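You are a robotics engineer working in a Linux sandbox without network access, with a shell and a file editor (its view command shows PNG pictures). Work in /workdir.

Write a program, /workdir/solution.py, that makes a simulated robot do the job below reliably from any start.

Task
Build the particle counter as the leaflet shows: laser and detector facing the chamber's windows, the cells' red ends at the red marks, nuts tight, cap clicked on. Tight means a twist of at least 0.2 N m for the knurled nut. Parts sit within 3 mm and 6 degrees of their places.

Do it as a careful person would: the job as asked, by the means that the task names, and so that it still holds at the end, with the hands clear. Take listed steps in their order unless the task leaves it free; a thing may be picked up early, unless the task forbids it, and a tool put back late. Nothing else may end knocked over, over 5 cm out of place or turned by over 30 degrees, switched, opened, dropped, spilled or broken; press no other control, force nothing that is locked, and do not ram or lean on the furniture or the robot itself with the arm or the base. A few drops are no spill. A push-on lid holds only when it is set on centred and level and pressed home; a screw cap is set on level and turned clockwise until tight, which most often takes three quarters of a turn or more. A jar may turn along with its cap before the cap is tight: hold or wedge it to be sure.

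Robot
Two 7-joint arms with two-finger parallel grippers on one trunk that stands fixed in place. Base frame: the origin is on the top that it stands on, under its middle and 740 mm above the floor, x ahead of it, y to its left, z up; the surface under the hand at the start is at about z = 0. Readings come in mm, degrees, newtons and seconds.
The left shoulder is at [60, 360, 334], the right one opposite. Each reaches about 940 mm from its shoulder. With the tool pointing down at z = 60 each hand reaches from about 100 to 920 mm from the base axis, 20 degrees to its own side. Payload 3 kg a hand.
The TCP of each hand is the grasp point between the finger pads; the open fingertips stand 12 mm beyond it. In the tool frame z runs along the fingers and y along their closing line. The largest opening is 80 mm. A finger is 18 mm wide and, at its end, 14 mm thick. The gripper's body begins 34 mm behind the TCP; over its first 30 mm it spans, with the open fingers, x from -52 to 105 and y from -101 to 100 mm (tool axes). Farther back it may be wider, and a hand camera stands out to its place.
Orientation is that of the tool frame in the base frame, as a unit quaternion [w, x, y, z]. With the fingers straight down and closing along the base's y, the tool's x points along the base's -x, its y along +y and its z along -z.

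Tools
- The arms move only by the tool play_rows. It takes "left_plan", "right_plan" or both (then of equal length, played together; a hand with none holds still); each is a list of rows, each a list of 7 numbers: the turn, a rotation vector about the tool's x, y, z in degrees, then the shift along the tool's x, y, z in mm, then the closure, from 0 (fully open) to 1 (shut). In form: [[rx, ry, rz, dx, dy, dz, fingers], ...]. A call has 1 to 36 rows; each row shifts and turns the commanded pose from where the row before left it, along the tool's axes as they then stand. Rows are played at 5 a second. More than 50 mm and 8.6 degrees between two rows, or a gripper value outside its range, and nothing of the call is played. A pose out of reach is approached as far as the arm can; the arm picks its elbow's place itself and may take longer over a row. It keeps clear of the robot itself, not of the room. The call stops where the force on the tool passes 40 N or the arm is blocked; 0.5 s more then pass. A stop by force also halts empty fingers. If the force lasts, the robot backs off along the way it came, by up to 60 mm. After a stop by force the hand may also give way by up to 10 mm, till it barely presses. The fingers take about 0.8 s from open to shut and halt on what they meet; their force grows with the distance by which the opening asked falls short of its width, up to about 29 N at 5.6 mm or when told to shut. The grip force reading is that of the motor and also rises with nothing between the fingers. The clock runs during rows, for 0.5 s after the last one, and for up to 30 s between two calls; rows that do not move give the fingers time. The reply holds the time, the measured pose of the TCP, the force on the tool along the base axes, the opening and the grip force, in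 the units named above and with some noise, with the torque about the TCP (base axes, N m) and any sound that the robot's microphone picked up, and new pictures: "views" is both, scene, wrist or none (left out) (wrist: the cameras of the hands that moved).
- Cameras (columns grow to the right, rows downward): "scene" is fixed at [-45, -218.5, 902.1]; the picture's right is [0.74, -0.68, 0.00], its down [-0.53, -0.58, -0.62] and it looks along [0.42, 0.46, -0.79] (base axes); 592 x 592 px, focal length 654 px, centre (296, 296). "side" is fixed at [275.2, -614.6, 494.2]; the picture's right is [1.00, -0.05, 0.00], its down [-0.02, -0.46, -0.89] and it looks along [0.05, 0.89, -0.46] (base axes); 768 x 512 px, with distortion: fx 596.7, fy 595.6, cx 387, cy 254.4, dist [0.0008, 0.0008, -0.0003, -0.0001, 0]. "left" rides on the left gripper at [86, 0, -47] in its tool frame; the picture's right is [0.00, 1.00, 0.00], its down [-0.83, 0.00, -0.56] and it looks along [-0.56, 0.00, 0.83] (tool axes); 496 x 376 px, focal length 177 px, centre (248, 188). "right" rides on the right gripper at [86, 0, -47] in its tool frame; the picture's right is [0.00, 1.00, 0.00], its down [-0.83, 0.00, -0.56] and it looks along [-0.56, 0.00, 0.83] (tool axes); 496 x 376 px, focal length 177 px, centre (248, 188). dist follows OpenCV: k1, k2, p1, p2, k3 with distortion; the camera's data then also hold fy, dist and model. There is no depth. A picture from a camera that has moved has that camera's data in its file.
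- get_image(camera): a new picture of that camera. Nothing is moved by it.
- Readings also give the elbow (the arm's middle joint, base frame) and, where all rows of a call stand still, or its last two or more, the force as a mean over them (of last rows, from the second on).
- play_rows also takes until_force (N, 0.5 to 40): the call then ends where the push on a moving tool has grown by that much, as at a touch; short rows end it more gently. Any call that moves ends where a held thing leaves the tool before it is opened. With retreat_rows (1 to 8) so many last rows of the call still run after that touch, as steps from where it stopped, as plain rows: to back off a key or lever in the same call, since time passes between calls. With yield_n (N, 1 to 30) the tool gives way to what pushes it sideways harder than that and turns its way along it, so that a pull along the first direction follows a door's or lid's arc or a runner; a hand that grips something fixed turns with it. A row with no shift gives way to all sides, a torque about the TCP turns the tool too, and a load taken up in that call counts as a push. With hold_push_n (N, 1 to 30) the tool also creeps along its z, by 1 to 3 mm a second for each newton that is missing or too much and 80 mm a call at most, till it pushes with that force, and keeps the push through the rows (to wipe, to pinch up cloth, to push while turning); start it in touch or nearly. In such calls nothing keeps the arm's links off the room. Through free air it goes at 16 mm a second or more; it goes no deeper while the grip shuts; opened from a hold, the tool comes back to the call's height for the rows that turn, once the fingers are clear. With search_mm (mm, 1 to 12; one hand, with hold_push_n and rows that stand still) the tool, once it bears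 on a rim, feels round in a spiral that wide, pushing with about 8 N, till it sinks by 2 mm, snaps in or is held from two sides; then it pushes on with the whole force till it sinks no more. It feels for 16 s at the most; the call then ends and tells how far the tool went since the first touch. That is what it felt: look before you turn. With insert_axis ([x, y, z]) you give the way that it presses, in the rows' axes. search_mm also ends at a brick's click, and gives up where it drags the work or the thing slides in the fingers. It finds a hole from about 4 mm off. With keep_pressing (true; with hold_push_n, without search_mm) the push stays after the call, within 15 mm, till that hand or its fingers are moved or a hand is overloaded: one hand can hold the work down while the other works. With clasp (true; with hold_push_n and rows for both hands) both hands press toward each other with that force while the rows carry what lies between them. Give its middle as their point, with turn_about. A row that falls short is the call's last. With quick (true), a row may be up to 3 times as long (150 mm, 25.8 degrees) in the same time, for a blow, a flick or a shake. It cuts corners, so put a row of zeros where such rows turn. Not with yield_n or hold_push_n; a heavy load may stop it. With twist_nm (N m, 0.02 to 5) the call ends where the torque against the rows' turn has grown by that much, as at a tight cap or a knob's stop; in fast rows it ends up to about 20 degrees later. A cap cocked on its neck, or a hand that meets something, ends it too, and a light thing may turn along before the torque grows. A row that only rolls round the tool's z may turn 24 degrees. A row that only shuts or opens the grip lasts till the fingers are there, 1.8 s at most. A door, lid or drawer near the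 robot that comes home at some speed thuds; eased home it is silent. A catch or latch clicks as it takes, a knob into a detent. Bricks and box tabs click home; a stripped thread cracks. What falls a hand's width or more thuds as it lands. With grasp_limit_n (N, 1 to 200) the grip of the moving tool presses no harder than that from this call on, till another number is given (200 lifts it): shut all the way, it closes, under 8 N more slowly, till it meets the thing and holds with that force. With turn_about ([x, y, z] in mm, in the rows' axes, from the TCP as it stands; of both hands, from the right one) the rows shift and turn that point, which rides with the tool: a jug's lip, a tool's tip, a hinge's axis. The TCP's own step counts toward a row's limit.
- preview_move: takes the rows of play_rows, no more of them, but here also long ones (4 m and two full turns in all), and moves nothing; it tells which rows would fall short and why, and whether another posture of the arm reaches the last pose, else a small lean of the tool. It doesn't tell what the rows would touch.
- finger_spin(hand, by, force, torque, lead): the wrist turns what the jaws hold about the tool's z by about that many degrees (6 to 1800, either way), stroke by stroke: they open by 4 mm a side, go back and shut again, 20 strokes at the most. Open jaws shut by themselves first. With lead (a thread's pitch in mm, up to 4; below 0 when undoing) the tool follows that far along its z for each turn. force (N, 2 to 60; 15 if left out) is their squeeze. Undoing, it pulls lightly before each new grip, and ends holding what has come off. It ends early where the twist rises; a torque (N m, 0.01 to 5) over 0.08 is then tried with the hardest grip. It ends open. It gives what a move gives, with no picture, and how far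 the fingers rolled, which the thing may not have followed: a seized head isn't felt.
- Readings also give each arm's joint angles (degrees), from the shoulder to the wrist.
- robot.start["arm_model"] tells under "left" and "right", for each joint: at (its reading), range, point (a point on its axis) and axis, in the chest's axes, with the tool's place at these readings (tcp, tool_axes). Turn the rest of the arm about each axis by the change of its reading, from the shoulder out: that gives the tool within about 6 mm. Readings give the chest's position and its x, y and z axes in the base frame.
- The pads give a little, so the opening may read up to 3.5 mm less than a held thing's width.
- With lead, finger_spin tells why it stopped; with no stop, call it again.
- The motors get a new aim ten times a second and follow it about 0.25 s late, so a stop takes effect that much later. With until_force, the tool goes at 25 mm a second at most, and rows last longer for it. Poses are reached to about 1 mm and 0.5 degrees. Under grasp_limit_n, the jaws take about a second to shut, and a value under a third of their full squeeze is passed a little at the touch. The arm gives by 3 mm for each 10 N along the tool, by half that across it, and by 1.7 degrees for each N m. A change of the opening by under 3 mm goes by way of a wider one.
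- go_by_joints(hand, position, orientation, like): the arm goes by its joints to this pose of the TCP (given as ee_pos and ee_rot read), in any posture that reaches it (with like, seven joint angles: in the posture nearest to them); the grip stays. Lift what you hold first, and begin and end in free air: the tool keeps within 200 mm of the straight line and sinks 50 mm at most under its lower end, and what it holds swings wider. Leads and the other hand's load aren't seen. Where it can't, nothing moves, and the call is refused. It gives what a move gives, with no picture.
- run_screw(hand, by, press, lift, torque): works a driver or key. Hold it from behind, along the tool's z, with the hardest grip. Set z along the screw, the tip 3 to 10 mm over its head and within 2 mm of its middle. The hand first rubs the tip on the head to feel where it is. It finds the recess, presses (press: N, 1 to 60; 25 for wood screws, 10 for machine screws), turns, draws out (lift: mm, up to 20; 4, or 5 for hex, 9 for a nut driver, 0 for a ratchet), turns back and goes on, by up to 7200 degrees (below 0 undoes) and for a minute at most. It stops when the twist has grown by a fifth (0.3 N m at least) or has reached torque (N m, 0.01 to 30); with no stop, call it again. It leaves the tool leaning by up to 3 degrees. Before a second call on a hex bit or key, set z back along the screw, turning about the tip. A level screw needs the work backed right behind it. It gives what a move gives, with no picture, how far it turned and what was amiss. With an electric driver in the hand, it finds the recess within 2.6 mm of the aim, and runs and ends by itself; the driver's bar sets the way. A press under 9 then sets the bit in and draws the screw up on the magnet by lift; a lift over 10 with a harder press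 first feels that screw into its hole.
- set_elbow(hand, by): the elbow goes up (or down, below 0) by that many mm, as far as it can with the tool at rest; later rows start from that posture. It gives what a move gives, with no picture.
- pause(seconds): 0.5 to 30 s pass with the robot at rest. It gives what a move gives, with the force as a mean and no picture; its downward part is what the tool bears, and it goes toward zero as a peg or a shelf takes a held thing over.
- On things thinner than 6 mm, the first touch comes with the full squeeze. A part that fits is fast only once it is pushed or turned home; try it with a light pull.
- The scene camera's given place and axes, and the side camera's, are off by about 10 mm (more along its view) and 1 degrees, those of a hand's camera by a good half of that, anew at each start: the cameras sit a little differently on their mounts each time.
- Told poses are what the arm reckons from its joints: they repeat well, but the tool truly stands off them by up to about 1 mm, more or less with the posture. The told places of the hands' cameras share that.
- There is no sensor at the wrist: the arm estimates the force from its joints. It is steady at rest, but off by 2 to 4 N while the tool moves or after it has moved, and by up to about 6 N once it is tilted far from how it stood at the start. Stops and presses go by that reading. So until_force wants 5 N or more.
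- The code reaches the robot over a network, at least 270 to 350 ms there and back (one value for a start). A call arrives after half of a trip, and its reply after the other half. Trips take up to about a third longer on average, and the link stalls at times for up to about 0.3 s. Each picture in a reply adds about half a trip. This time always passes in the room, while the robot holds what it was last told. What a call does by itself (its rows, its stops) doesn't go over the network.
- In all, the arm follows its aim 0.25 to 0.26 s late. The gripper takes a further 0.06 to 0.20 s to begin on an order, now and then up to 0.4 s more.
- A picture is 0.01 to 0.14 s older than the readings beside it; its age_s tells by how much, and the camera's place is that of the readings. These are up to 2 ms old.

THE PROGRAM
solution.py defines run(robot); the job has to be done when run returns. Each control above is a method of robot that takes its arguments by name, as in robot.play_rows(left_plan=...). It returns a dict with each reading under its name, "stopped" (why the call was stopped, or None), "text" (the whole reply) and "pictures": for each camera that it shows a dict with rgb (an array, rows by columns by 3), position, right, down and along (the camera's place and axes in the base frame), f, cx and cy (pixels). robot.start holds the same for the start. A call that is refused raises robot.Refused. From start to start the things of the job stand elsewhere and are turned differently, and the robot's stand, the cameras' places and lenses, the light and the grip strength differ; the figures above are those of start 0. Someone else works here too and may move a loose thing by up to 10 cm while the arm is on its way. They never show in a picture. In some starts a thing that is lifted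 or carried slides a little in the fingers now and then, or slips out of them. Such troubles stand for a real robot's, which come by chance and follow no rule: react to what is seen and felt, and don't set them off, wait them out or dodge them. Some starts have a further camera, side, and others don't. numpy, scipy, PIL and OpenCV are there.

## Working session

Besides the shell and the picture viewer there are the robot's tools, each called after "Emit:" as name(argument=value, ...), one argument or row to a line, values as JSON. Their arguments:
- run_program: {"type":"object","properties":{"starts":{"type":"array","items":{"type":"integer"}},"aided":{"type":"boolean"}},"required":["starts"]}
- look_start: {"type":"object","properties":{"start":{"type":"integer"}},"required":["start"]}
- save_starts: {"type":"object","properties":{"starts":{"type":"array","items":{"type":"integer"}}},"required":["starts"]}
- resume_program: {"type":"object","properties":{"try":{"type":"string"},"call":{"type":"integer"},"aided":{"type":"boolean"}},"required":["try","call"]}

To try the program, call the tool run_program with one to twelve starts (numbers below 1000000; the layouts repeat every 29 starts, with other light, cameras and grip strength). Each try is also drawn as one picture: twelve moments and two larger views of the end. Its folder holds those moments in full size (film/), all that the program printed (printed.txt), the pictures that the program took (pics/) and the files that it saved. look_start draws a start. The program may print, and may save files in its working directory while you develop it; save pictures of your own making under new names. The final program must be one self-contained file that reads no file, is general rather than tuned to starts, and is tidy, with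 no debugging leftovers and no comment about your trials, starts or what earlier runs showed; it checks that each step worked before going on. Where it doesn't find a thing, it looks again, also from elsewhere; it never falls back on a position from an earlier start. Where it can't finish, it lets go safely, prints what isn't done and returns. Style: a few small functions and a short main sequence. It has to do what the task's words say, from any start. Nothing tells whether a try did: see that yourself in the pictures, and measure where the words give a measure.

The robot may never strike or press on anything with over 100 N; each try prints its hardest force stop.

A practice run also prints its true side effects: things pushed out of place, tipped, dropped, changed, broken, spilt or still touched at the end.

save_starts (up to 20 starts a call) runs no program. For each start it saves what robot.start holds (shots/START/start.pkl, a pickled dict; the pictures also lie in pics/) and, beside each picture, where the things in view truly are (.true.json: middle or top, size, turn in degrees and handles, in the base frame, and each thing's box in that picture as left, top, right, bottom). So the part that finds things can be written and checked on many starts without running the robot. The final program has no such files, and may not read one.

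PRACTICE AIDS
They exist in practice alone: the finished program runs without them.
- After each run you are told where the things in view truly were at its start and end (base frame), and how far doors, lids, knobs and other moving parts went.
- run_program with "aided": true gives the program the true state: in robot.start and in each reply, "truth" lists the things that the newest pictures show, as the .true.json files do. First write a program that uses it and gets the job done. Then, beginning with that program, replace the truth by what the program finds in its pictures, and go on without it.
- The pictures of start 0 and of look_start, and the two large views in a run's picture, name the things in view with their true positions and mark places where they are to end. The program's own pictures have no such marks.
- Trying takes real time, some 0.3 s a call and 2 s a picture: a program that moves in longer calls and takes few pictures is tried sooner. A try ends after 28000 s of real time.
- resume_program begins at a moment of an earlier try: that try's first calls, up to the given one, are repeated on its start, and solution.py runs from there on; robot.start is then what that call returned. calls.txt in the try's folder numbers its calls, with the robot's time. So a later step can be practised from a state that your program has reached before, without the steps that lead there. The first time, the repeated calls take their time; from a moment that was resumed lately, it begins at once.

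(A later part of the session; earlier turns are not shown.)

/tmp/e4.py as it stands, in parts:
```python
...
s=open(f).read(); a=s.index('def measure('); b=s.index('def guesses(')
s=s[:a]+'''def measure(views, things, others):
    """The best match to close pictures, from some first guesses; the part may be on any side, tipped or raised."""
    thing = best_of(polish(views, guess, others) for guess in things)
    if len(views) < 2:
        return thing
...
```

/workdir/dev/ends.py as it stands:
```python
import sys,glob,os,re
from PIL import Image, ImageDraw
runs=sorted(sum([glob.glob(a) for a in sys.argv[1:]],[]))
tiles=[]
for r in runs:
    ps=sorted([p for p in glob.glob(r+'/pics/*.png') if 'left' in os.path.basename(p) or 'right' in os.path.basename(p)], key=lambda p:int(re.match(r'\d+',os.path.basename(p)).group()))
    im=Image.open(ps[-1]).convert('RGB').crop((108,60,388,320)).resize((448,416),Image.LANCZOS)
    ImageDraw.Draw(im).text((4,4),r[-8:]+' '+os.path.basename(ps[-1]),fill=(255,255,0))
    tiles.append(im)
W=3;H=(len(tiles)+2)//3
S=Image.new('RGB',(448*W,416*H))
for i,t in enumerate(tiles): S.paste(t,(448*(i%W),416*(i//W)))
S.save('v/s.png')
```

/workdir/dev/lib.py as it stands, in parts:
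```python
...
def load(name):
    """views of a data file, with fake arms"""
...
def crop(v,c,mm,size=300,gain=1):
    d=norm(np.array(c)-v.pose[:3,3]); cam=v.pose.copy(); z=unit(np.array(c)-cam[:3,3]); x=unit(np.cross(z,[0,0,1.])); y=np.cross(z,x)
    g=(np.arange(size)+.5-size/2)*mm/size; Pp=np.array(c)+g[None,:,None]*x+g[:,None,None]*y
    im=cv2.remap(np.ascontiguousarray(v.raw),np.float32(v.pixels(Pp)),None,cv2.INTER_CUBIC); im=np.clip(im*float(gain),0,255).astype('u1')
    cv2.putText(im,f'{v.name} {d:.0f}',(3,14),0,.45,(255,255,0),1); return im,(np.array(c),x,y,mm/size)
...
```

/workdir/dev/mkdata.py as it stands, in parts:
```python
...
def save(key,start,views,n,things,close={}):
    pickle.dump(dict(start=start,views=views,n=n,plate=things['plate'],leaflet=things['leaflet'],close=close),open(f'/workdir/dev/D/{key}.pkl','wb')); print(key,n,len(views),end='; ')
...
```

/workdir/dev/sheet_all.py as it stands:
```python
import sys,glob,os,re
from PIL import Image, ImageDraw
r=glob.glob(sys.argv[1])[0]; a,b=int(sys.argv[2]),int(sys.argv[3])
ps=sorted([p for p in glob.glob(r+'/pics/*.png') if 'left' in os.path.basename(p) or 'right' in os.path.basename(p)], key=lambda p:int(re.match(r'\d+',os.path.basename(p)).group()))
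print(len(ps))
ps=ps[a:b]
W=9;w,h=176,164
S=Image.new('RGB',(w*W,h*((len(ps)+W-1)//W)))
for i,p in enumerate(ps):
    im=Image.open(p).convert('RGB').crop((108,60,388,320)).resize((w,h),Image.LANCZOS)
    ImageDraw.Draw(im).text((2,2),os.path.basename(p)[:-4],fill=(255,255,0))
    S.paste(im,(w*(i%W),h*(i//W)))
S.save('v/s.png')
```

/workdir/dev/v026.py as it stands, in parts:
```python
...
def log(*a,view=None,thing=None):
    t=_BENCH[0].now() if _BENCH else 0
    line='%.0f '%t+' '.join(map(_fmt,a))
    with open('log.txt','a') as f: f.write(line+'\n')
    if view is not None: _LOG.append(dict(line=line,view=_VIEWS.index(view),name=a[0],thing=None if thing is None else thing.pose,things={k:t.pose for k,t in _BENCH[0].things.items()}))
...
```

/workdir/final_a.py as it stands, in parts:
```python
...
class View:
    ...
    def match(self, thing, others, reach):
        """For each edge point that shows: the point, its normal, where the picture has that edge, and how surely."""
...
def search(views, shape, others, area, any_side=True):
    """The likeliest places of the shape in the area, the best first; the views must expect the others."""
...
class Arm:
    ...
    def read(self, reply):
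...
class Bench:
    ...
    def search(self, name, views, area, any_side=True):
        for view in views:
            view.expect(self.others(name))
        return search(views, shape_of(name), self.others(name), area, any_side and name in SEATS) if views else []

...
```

View /workdir/v/ends55.png

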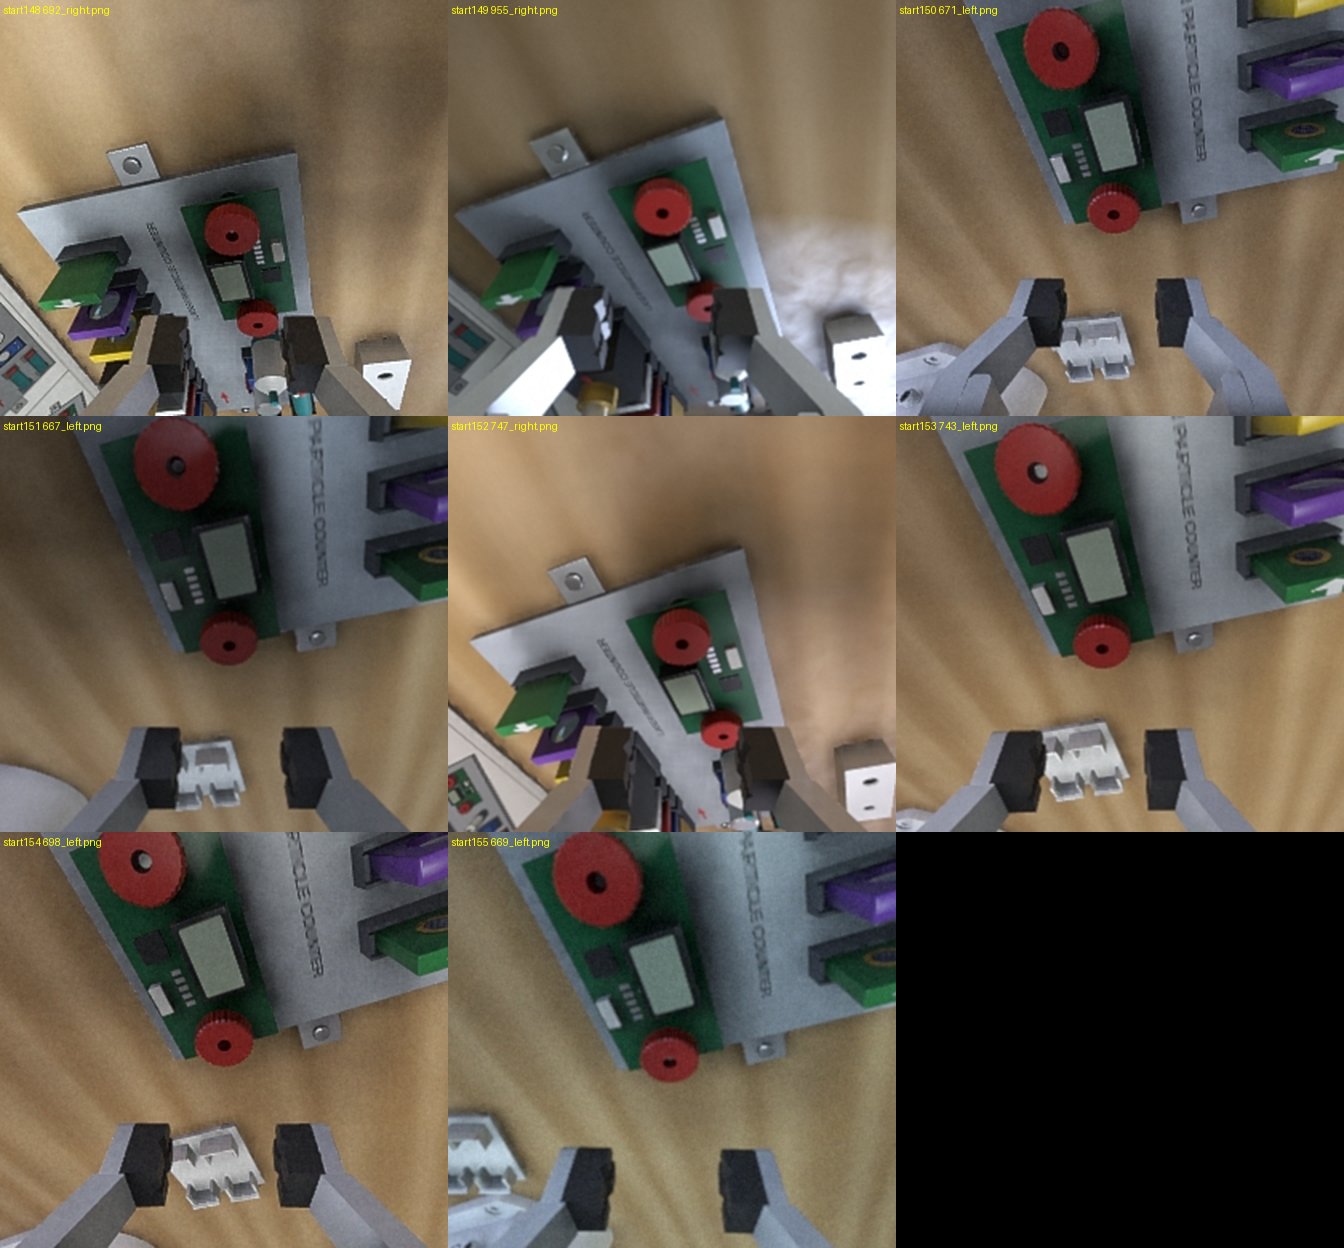

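View /workdir/v/s.png

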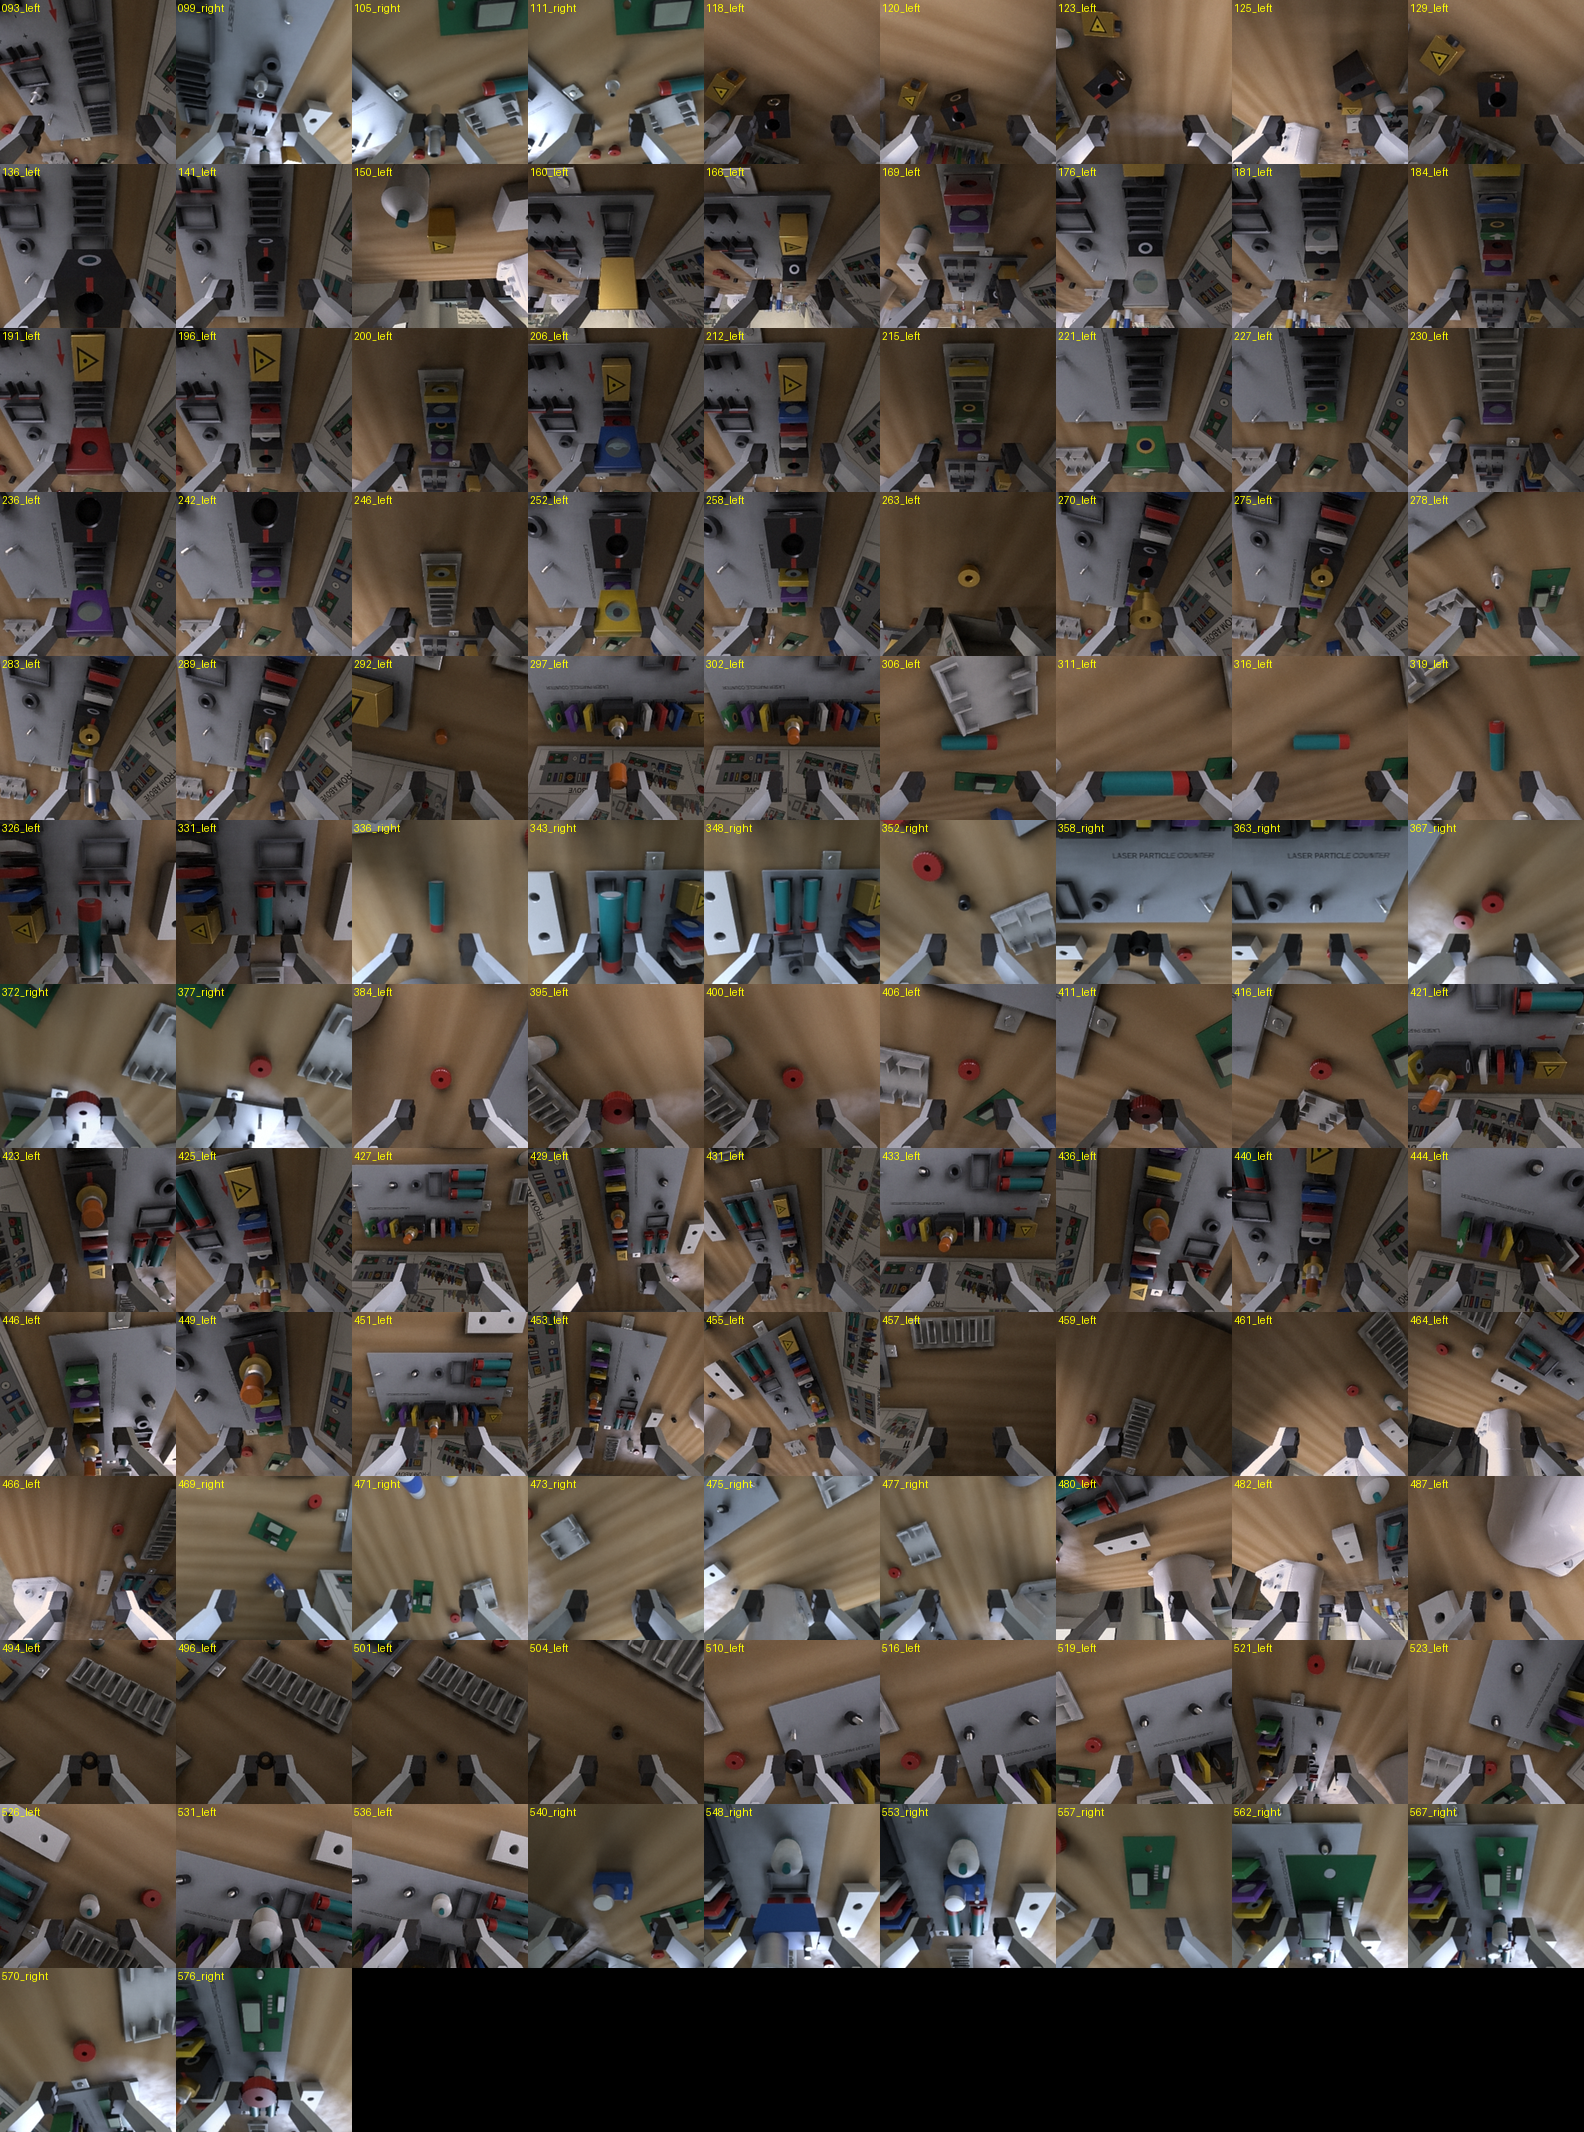

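Emit:
run_program(
  starts=[156,157,158,162],
)

```text
start 156: the program ran to its end; ended at 1691 s after 682 calls; force stops 0; side effects: none; picture: runs/056_start156/film.png
truly, at the start (base frame, mm): focusing lens middle [352.0, 616.0, 31.0], turned -89.0 degrees; aperture plate middle [352.0, 562.0, 31.0], turned -89.0 degrees; shaping lens middle [353.0, 508.0, 31.0], turned -89.0 degrees; beam stop middle [351.0, 643.0, 31.0], turned -89.0 degrees; collecting lens middle [353.0, 535.0, 31.0], turned -89.0 degrees; detector plate middle [352.0, 589.0, 31.0], turned -89.0 degrees; laser module middle [425.0, 464.0, 18.0], turned -166.0 degrees; scattering chamber middle [98.0, 493.0, 23.0], turned -24.0 degrees; sheath sleeve middle [234.0, 590.0, 12.0], turned 174.0 degrees; sample jet middle [224.0, 248.0, 20.0], turned 149.0 degrees; exhaust capsule middle [427.0, 563.0, 28.0], turned 84.0 degrees; air pump middle [545.0, -30.0, 22.0], turned -165.0 degrees; battery cell middle [121.0, 7.0, 9.0], turned -65.0 degrees; battery cell middle [347.0, 19.0, 16.0], turned 115.0 degrees; spacer sleeve middle [474.0, 423.0, 7.0], turned 73.0 degrees; spacer sleeve middle [304.0, 429.0, 7.0], turned -144.0 degrees
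truly, at the end (base frame, mm): focusing lens middle [420.0, 328.0, 29.0], turned -90.0 degrees; aperture plate middle [420.0, 306.0, 29.0], turned -90.0 degrees; shaping lens middle [420.0, 284.0, 29.0], turned 90.0 degrees; beam stop middle [420.0, 194.0, 29.0], turned 90.0 degrees; collecting lens middle [420.0, 168.0, 29.0], turned 91.0 degrees; detector plate middle [420.0, 138.0, 29.0], turned -90.0 degrees; laser module middle [420.0, 364.0, 26.0], turned -91.0 degrees; scattering chamber middle [420.0, 239.0, 31.0], turned 90.0 degrees; sheath sleeve middle [420.0, 239.0, 54.0], turned 100.0 degrees; sample jet middle [420.0, 239.0, 71.0], turned 111.0 degrees; exhaust capsule middle [327.0, 248.0, 36.0], turned -153.0 degrees; air pump middle [327.0, 290.0, 30.0], turned -90.0 degrees; battery cell middle [345.0, 357.0, 17.0], turned -90.0 degrees; battery cell middle [309.0, 358.0, 17.0], turned -90.0 degrees; spacer sleeve middle [327.0, 198.0, 15.0], turned 55.0 degrees; spacer sleeve middle [327.0, 123.0, 15.0], turned -159.0 degrees

start 157: the program ran to its end; ended at 1372 s after 587 calls; force stops 0; side effects: none; picture: runs/056_start157/film.png
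truly, at the start (base frame, mm): focusing lens middle [305.0, 331.0, 31.0], turned -90.0 degrees; aperture plate middle [305.0, 277.0, 31.0], turned -90.0 degrees; shaping lens middle [305.0, 223.0, 31.0], turned -90.0 degrees; beam stop middle [305.0, 358.0, 31.0], turned -90.0 degrees; collecting lens middle [305.0, 250.0, 31.0], turned -90.0 degrees; detector plate middle [305.0, 304.0, 31.0], turned -90.0 degrees; laser module middle [429.0, 123.0, 18.0], turned 169.0 degrees; scattering chamber middle [459.0, 298.0, 23.0], turned -93.0 degrees; sheath sleeve middle [402.0, 255.0, 12.0], turned 15.0 degrees; sample jet middle [349.0, 45.0, 29.0], turned -11.0 degrees; exhaust capsule middle [158.0, 203.0, 28.0], turned -91.0 degrees; air pump middle [120.0, -238.0, 22.0], turned -92.0 degrees; battery cell middle [329.0, -278.0, 9.0], turned -146.0 degrees; battery cell middle [310.0, -203.0, 9.0], turned -82.0 degrees; spacer sleeve middle [204.0, -56.0, 7.0], turned 69.0 degrees; spacer sleeve middle [375.0, -211.0, 7.0], turned 117.0 degrees
truly, at the end (base frame, mm): focusing lens middle [370.0, 78.0, 29.0], turned -91.0 degrees; aperture plate middle [370.0, 56.0, 29.0], turned -90.0 degrees; shaping lens middle [370.0, 34.0, 29.0], turned -90.0 degrees; beam stop middle [370.0, -56.0, 29.0], turned -90.0 degrees; collecting lens middle [370.0, -82.0, 29.0], turned -90.0 degrees; detector plate middle [370.0, -111.0, 29.0], turned -90.0 degrees; laser module middle [370.0, 114.0, 26.0], turned -90.0 degrees; scattering chamber middle [370.0, -11.0, 31.0], turned -90.0 degrees; sheath sleeve middle [370.0, -11.0, 54.0], turned -45.0 degrees; sample jet middle [370.0, -11.0, 71.0], turned 35.0 degrees; exhaust capsule middle [277.0, -2.0, 36.0], turned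 -61.0 degrees; air pump middle [277.0, 40.0, 30.0], turned -90.0 degrees; battery cell middle [296.0, 106.0, 17.0], turned -90.0 degrees; battery cell middle [259.0, 106.0, 17.0], turned -90.0 degrees; spacer sleeve middle [277.0, -52.0, 15.0], turned 128.0 degrees; spacer sleeve middle [277.0, -128.0, 15.0], turned 133.0 degrees

start 158: the program ran to its end; ended at 2849 s after 1116 calls; force stops 0; side effects: none; picture: runs/056_start158/film.png
truly, at the start (base frame, mm): focusing lens middle [333.0, 319.0, 31.0], turned -87.0 degrees; aperture plate middle [336.0, 265.0, 31.0], turned -87.0 degrees; shaping lens middle [338.0, 211.0, 31.0], turned -87.0 degrees; beam stop middle [332.0, 346.0, 31.0], turned -87.0 degrees; collecting lens middle [337.0, 238.0, 31.0], turned -87.0 degrees; detector plate middle [334.0, 292.0, 31.0], turned -87.0 degrees; laser module middle [120.0, -32.0, 18.0], turned -61.0 degrees; scattering chamber middle [449.0, 451.0, 23.0], turned 86.0 degrees; sheath sleeve middle [136.0, 36.0, 12.0], turned 156.0 degrees; sample jet middle [490.0, -22.0, 8.0], turned 90.0 degrees; exhaust capsule middle [246.0, -22.0, 28.0], turned -38.0 degrees; air pump middle [531.0, -168.0, 22.0], turned 105.0 degrees; battery cell middle [329.0, -213.0, 9.0], turned 49.0 degrees; battery cell middle [226.0, -285.0, 16.0], turned 109.0 degrees; spacer sleeve middle [258.0, 178.0, 7.0], turned -94.0 degrees; spacer sleeve middle [143.0, 125.0, 7.0], turned 56.0 degrees
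truly, at the end (base frame, mm): focusing lens middle [420.0, 78.0, 29.0], turned -91.0 degrees; aperture plate middle [420.0, 56.0, 29.0], turned -90.0 degrees; shaping lens middle [420.0, 34.0, 29.0], turned -90.0 degrees; beam stop middle [420.0, -56.0, 29.0], turned -90.0 degrees; collecting lens middle [420.0, -82.0, 29.0], turned -90.0 degrees; detector plate middle [420.0, -112.0, 29.0], turned -90.0 degrees; laser module middle [420.0, 114.0, 26.0], turned -90.0 degrees; scattering chamber middle [420.0, -11.0, 31.0], turned -90.0 degrees; sheath sleeve middle [420.0, -11.0, 54.0], turned 81.0 degrees; sample jet middle [420.0, -11.0, 71.0], turned -139.0 degrees; exhaust capsule middle [327.0, -2.0, 36.0], turned -53.0 degrees; air pump middle [327.0, 40.0, 30.0], turned -91.0 degrees; battery cell middle [346.0, 107.0, 17.0], turned -90.0 degrees; battery cell middle [309.0, 106.0, 17.0], turned -90.0 degrees; spacer sleeve middle [327.0, -52.0, 15.0], turned -75.0 degrees; spacer sleeve middle [327.0, -128.0, 15.0], turned 55.0 degrees

start 162: the program ran to its end; ended at 1683 s after 665 calls; force stops 0; side effects: none; picture: runs/056_start162/film.png
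truly, at the start (base frame, mm): focusing lens middle [307.0, 302.0, 31.0], turned -95.0 degrees; aperture plate middle [303.0, 248.0, 31.0], turned -95.0 degrees; shaping lens middle [298.0, 195.0, 31.0], turned -95.0 degrees; beam stop middle [309.0, 329.0, 31.0], turned -95.0 degrees; collecting lens middle [301.0, 222.0, 31.0], turned -95.0 degrees; detector plate middle [305.0, 275.0, 31.0], turned -95.0 degrees; laser module middle [215.0, -36.0, 18.0], turned -159.0 degrees; scattering chamber middle [210.0, 323.0, 23.0], turned 29.0 degrees; sheath sleeve middle [524.0, 197.0, 12.0], turned -93.0 degrees; sample jet middle [449.0, -110.0, 28.0], turned -4.0 degrees; exhaust capsule middle [413.0, -148.0, 37.0], turned 71.0 degrees; air pump middle [539.0, -322.0, 22.0], turned 64.0 degrees; battery cell middle [363.0, -318.0, 9.0], turned 12.0 degrees; battery cell middle [342.0, -396.0, 9.0], turned 58.0 degrees; spacer sleeve middle [375.0, 195.0, 7.0], turned 154.0 degrees; spacer sleeve middle [270.0, 143.0, 7.0], turned 117.0 degrees
truly, at the end (base frame, mm): focusing lens middle [420.0, 28.0, 29.0], turned -89.0 degrees; aperture plate middle [420.0, 6.0, 29.0], turned 90.0 degrees; shaping lens middle [420.0, -16.0, 29.0], turned -90.0 degrees; beam stop middle [420.0, -106.0, 29.0], turned -89.0 degrees; collecting lens middle [420.0, -132.0, 29.0], turned -89.0 degrees; detector plate middle [420.0, -162.0, 29.0], turned -89.0 degrees; laser module middle [420.0, 64.0, 26.0], turned -90.0 degrees; scattering chamber middle [420.0, -61.0, 31.0], turned 90.0 degrees; sheath sleeve middle [421.0, -61.0, 54.0], turned -139.0 degrees; sample jet middle [421.0, -60.0, 71.0], turned 58.0 degrees; exhaust capsule middle [327.0, -52.0, 36.0], turned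 176.0 degrees; air pump middle [327.0, -10.0, 30.0], turned -90.0 degrees; battery cell middle [309.0, 57.0, 17.0], turned -90.0 degrees; battery cell middle [346.0, 57.0, 17.0], turned -90.0 degrees; spacer sleeve middle [327.0, -102.0, 15.0], turned -177.0 degrees; spacer sleeve middle [327.0, -178.0, 15.0], turned 95.0 degrees
```

```bash
cd /workdir; cat > dev/shut.py <<'EOF'
import sys,glob,os,re,cv2,numpy as np
from PIL import Image, ImageDraw
def g(p): return np.log(cv2.GaussianBlur(cv2.imread(p).astype('f4').mean(2),(0,0),1)+8)
def edge(a): return cv2.Sobel(a,cv2.CV_32F,1,0)
T=[edge(g('runs/054_start143/pics/%s.png'%n))[250:286,218:278] for n in ('471_right','664_right','669_right')]
T=np.mean(T,0)
tiles=[]
for r in sorted(sum([glob.glob(a) for a in sys.argv[1:]],[])):
    ps=sorted([p for p in glob.glob(r+'/pics/*.png') if re.search('left|right',os.path.basename(p))], key=lambda p:int(re.match(r'\d+',os.path.basename(p)).group()))
    sc=[cv2.matchTemplate(edge(g(p))[232:304,200:296],T,cv2.TM_CCOEFF_NORMED).max() for p in ps]
    hit=[i for i,s in enumerate(sc) if s>0.62]
    first=[i for i in hit if i-1 not in hit]
    print(r[-8:],len(ps),[(os.path.basename(ps[i])[:-4],round(float(sc[i]),2)) for i in first], 'printed:',open(r+'/printed.txt').read().strip()[:80])
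    for i in first:
        for p in ps[i-1:i+2]:
            im=Image.open(p).convert('RGB').crop((108,60,388,320)).resize((176,164),Image.LANCZOS)
            ImageDraw.Draw(im).text((2,2),r[-3:]+' '+os.path.basename(p)[:-4],fill=(255,255,0)); tiles.append(im)
W=9;S=Image.new('RGB',(176*W,164*((len(tiles)+W-1)//W)))
for i,t in enumerate(tiles): S.paste(t,(176*(i%W),164*(i//W)))
S.save('v/s.png')
EOF
rm -f v/s.png; python dev/ends.py 'runs/056_*'; cp v/s.png v/ends56.png; python dev/shut.py 'runs/05[3-6]_*'
```

```text
start136 120 [] printed: 
start137 99 [] printed: 
start138 107 [] printed: 
start139 99 [('333_right', 0.62)] printed: 
start140 104 [('329_left', 0.65)] printed: 
start141 99 [] printed: 
start142 101 [('392_right', 0.71), ('397_right', 0.71)] printed: 
start143 138 [('450_right', 0.91), ('454_right', 0.98), ('467_right', 0.91), ('471_right', 0.98), ('654_right', 0.85)] printed: 
start144 106 [] printed: 
start145 146 [('096_right', 0.65), ('311_left', 0.62), ('362_right', 0.71), ('468_left', 0.66), ('479_left', 0.64)] printed: 
start146 101 [('275_right', 0.63), ('305_right', 0.65), ('351_right', 0.66)] printed: 
start147 98 [] printed: 
start148 103 [('282_left', 0.64)] printed: 
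start149 156 [] printed: 
start150 102 [] printed: 
start151 99 [] printed: 
start152 110 [] printed: 
start153 108 [('351_right', 0.63)] printed: 
start154 110 [] printed: 
start155 104 [] printed: 
start156 123 [] printed: 
start157 97 [] printed: 
start158 212 [('117_left', 0.73), ('628_left', 0.79), ('726_left', 0.79)] printed: 
start162 112 [('166_right', 0.64)] printed: 
```

View /workdir/v/s.png

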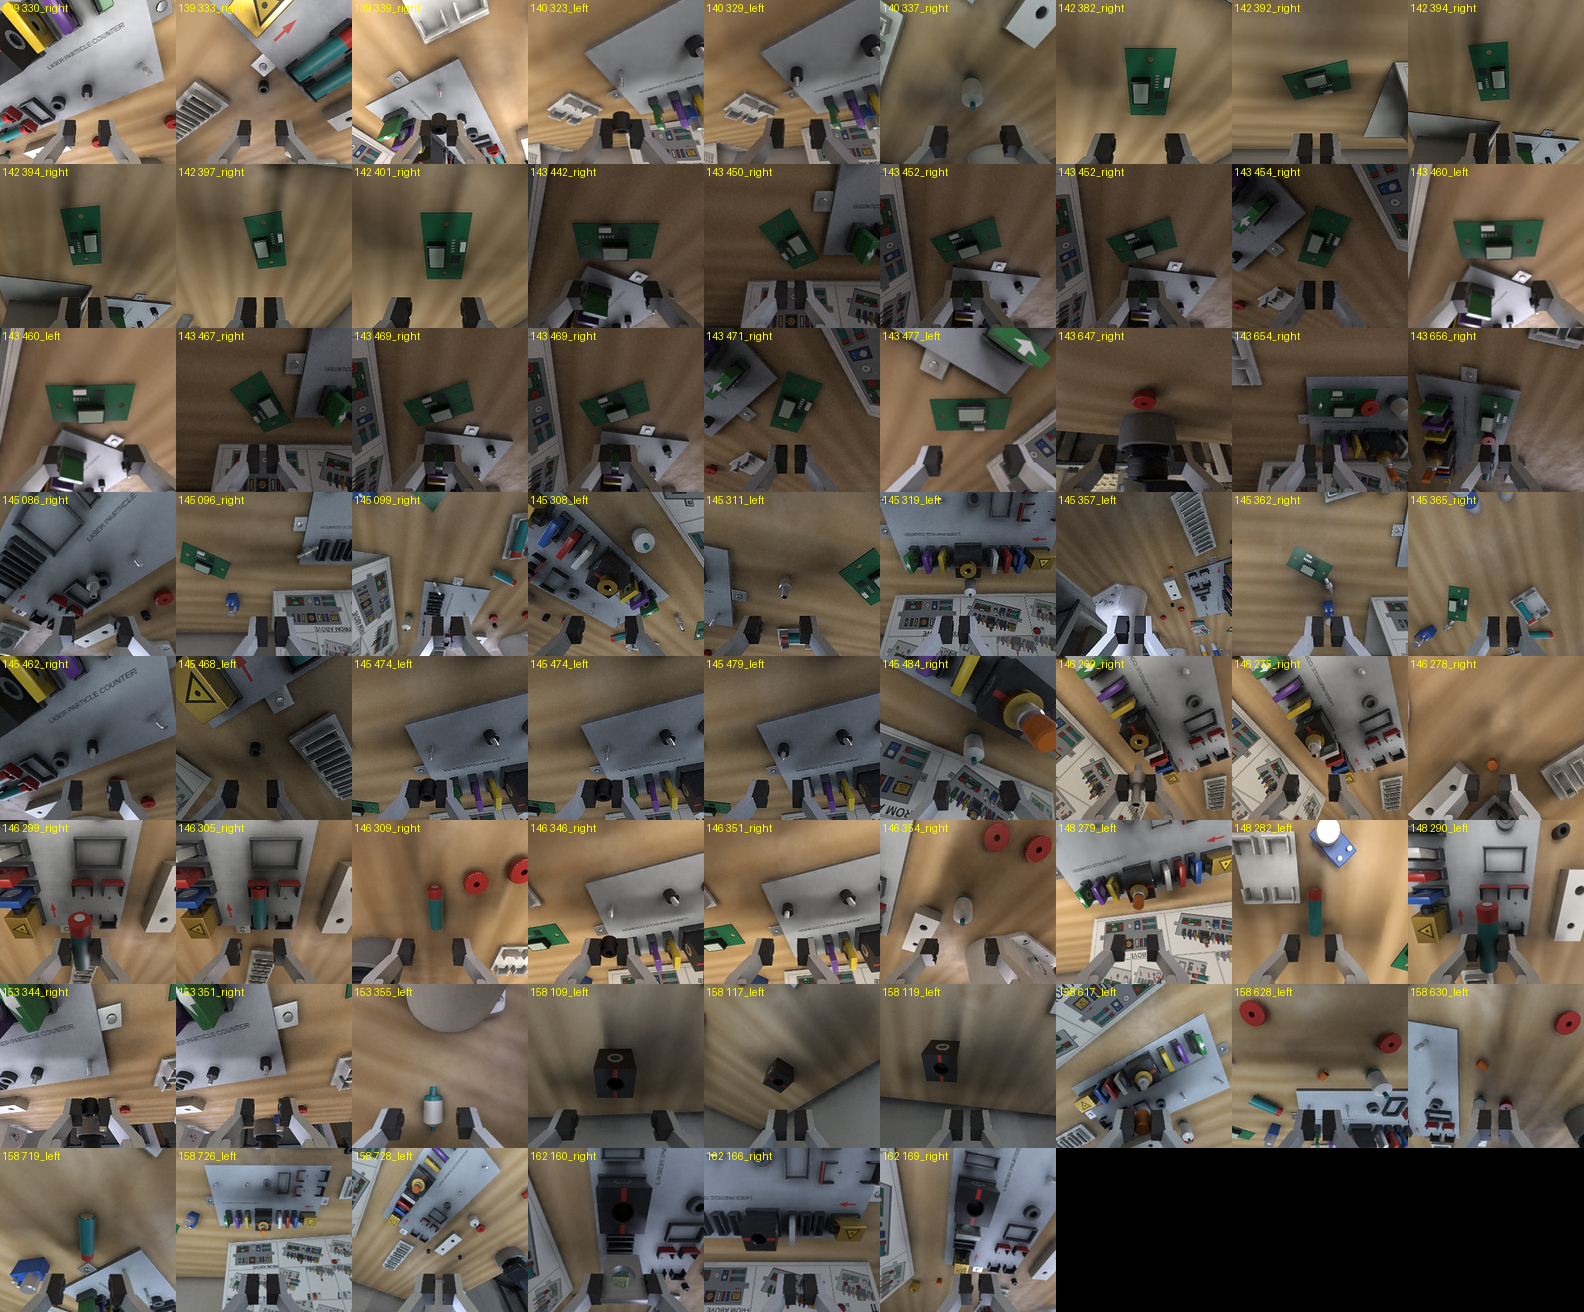

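View /workdir/v/ends56.png

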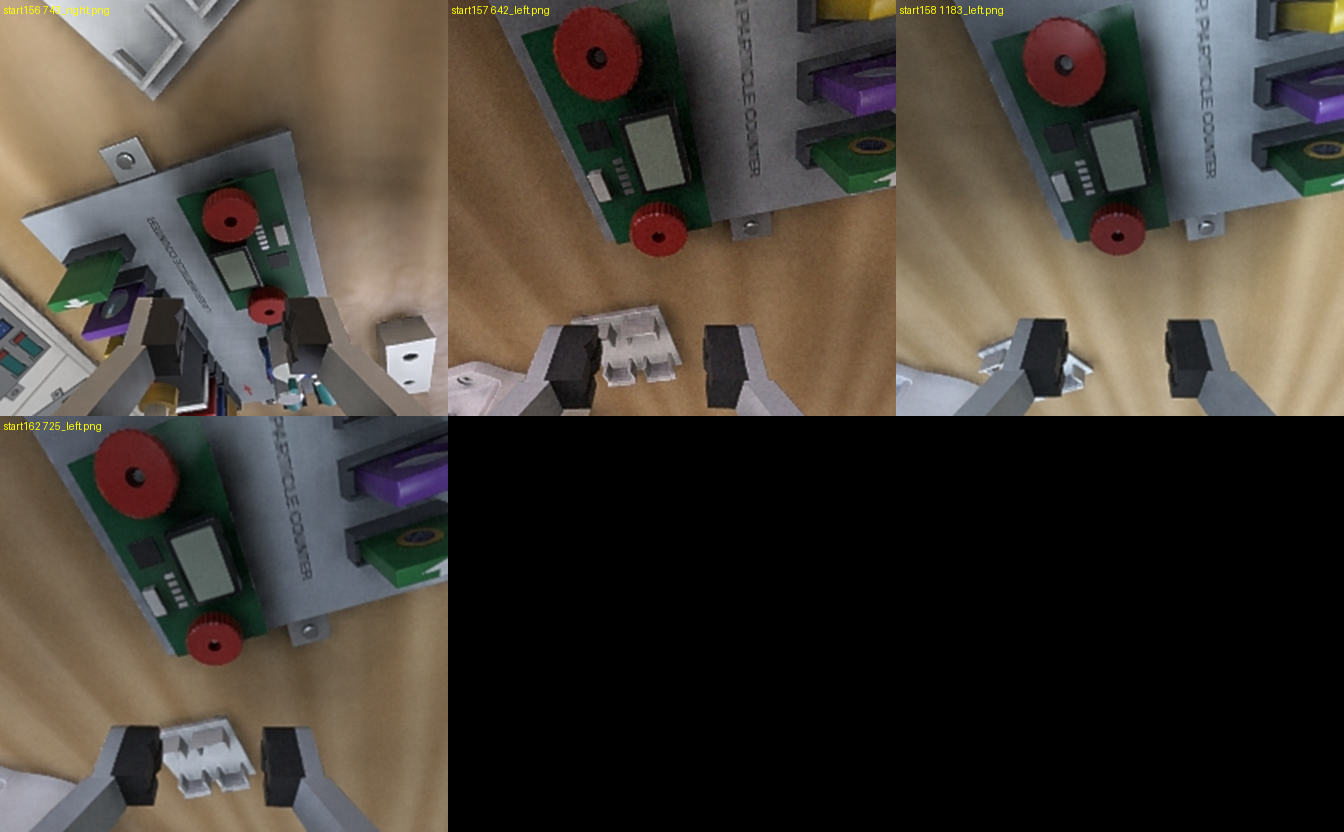

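```bash
cd /workdir; rm -f v/s.png; python dev/sheet_all.py 'runs/056_start158' 72 180; cp v/s.png v/r158.png; python - <<'EOF'
import glob,os,re,json,numpy as np
from PIL import Image, ImageDraw
ch={136:-61,137:339,138:39,139:39,140:-61,141:-61,142:-11,143:39,144:-61,145:239,146:239,147:39,148:339,149:339,150:-11,151:-61,152:139,153:39,154:39,155:-11,156:239,157:-11,158:-11,162:-61}
tiles=[]
for r in sorted(glob.glob('runs/05[3-6]_*')):
    n=int(r[-3:]); P=np.array([370 if n in(150,155,157) else 420,ch[n],80.])
    ps=sorted([p for p in glob.glob(r+'/pics/*.png') if re.search('left|right',os.path.basename(p))], key=lambda p:int(re.match(r'\d+',os.path.basename(p)).group()))
    for p in ps[::-1]:
        d=json.load(open(p[:-4]+'.json')); v=P-d['position']; z=v@d['along']
        if z<45: continue
        u,w=d['cx']+d['f']*(v@d['right'])/z,d['cy']+d['f']*(v@d['down'])/z
        h=d['f']*32/z
        if h<u<496-h and h<w<376-h and (w<235 or abs(u-248)>150) and z<200:
            im=Image.open(p).convert('RGB').crop((int(u-h),int(w-h),int(u+h),int(w+h))).resize((190,190),Image.LANCZOS).point(lambda x:int(255*(x/255)**0.75))
            ImageDraw.Draw(im).text((2,2),'%d %s'%(n,os.path.basename(p)[:-4]),fill=(255,255,0)); tiles.append(im); break
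    else: print('none',n)
S=Image.new('RGB',(190*8,190*3))
for i,t in enumerate(tiles): S.paste(t,(190*(i%8),190*(i//8)))
S.save('v/caps.png')
EOF
```

```text
212
```

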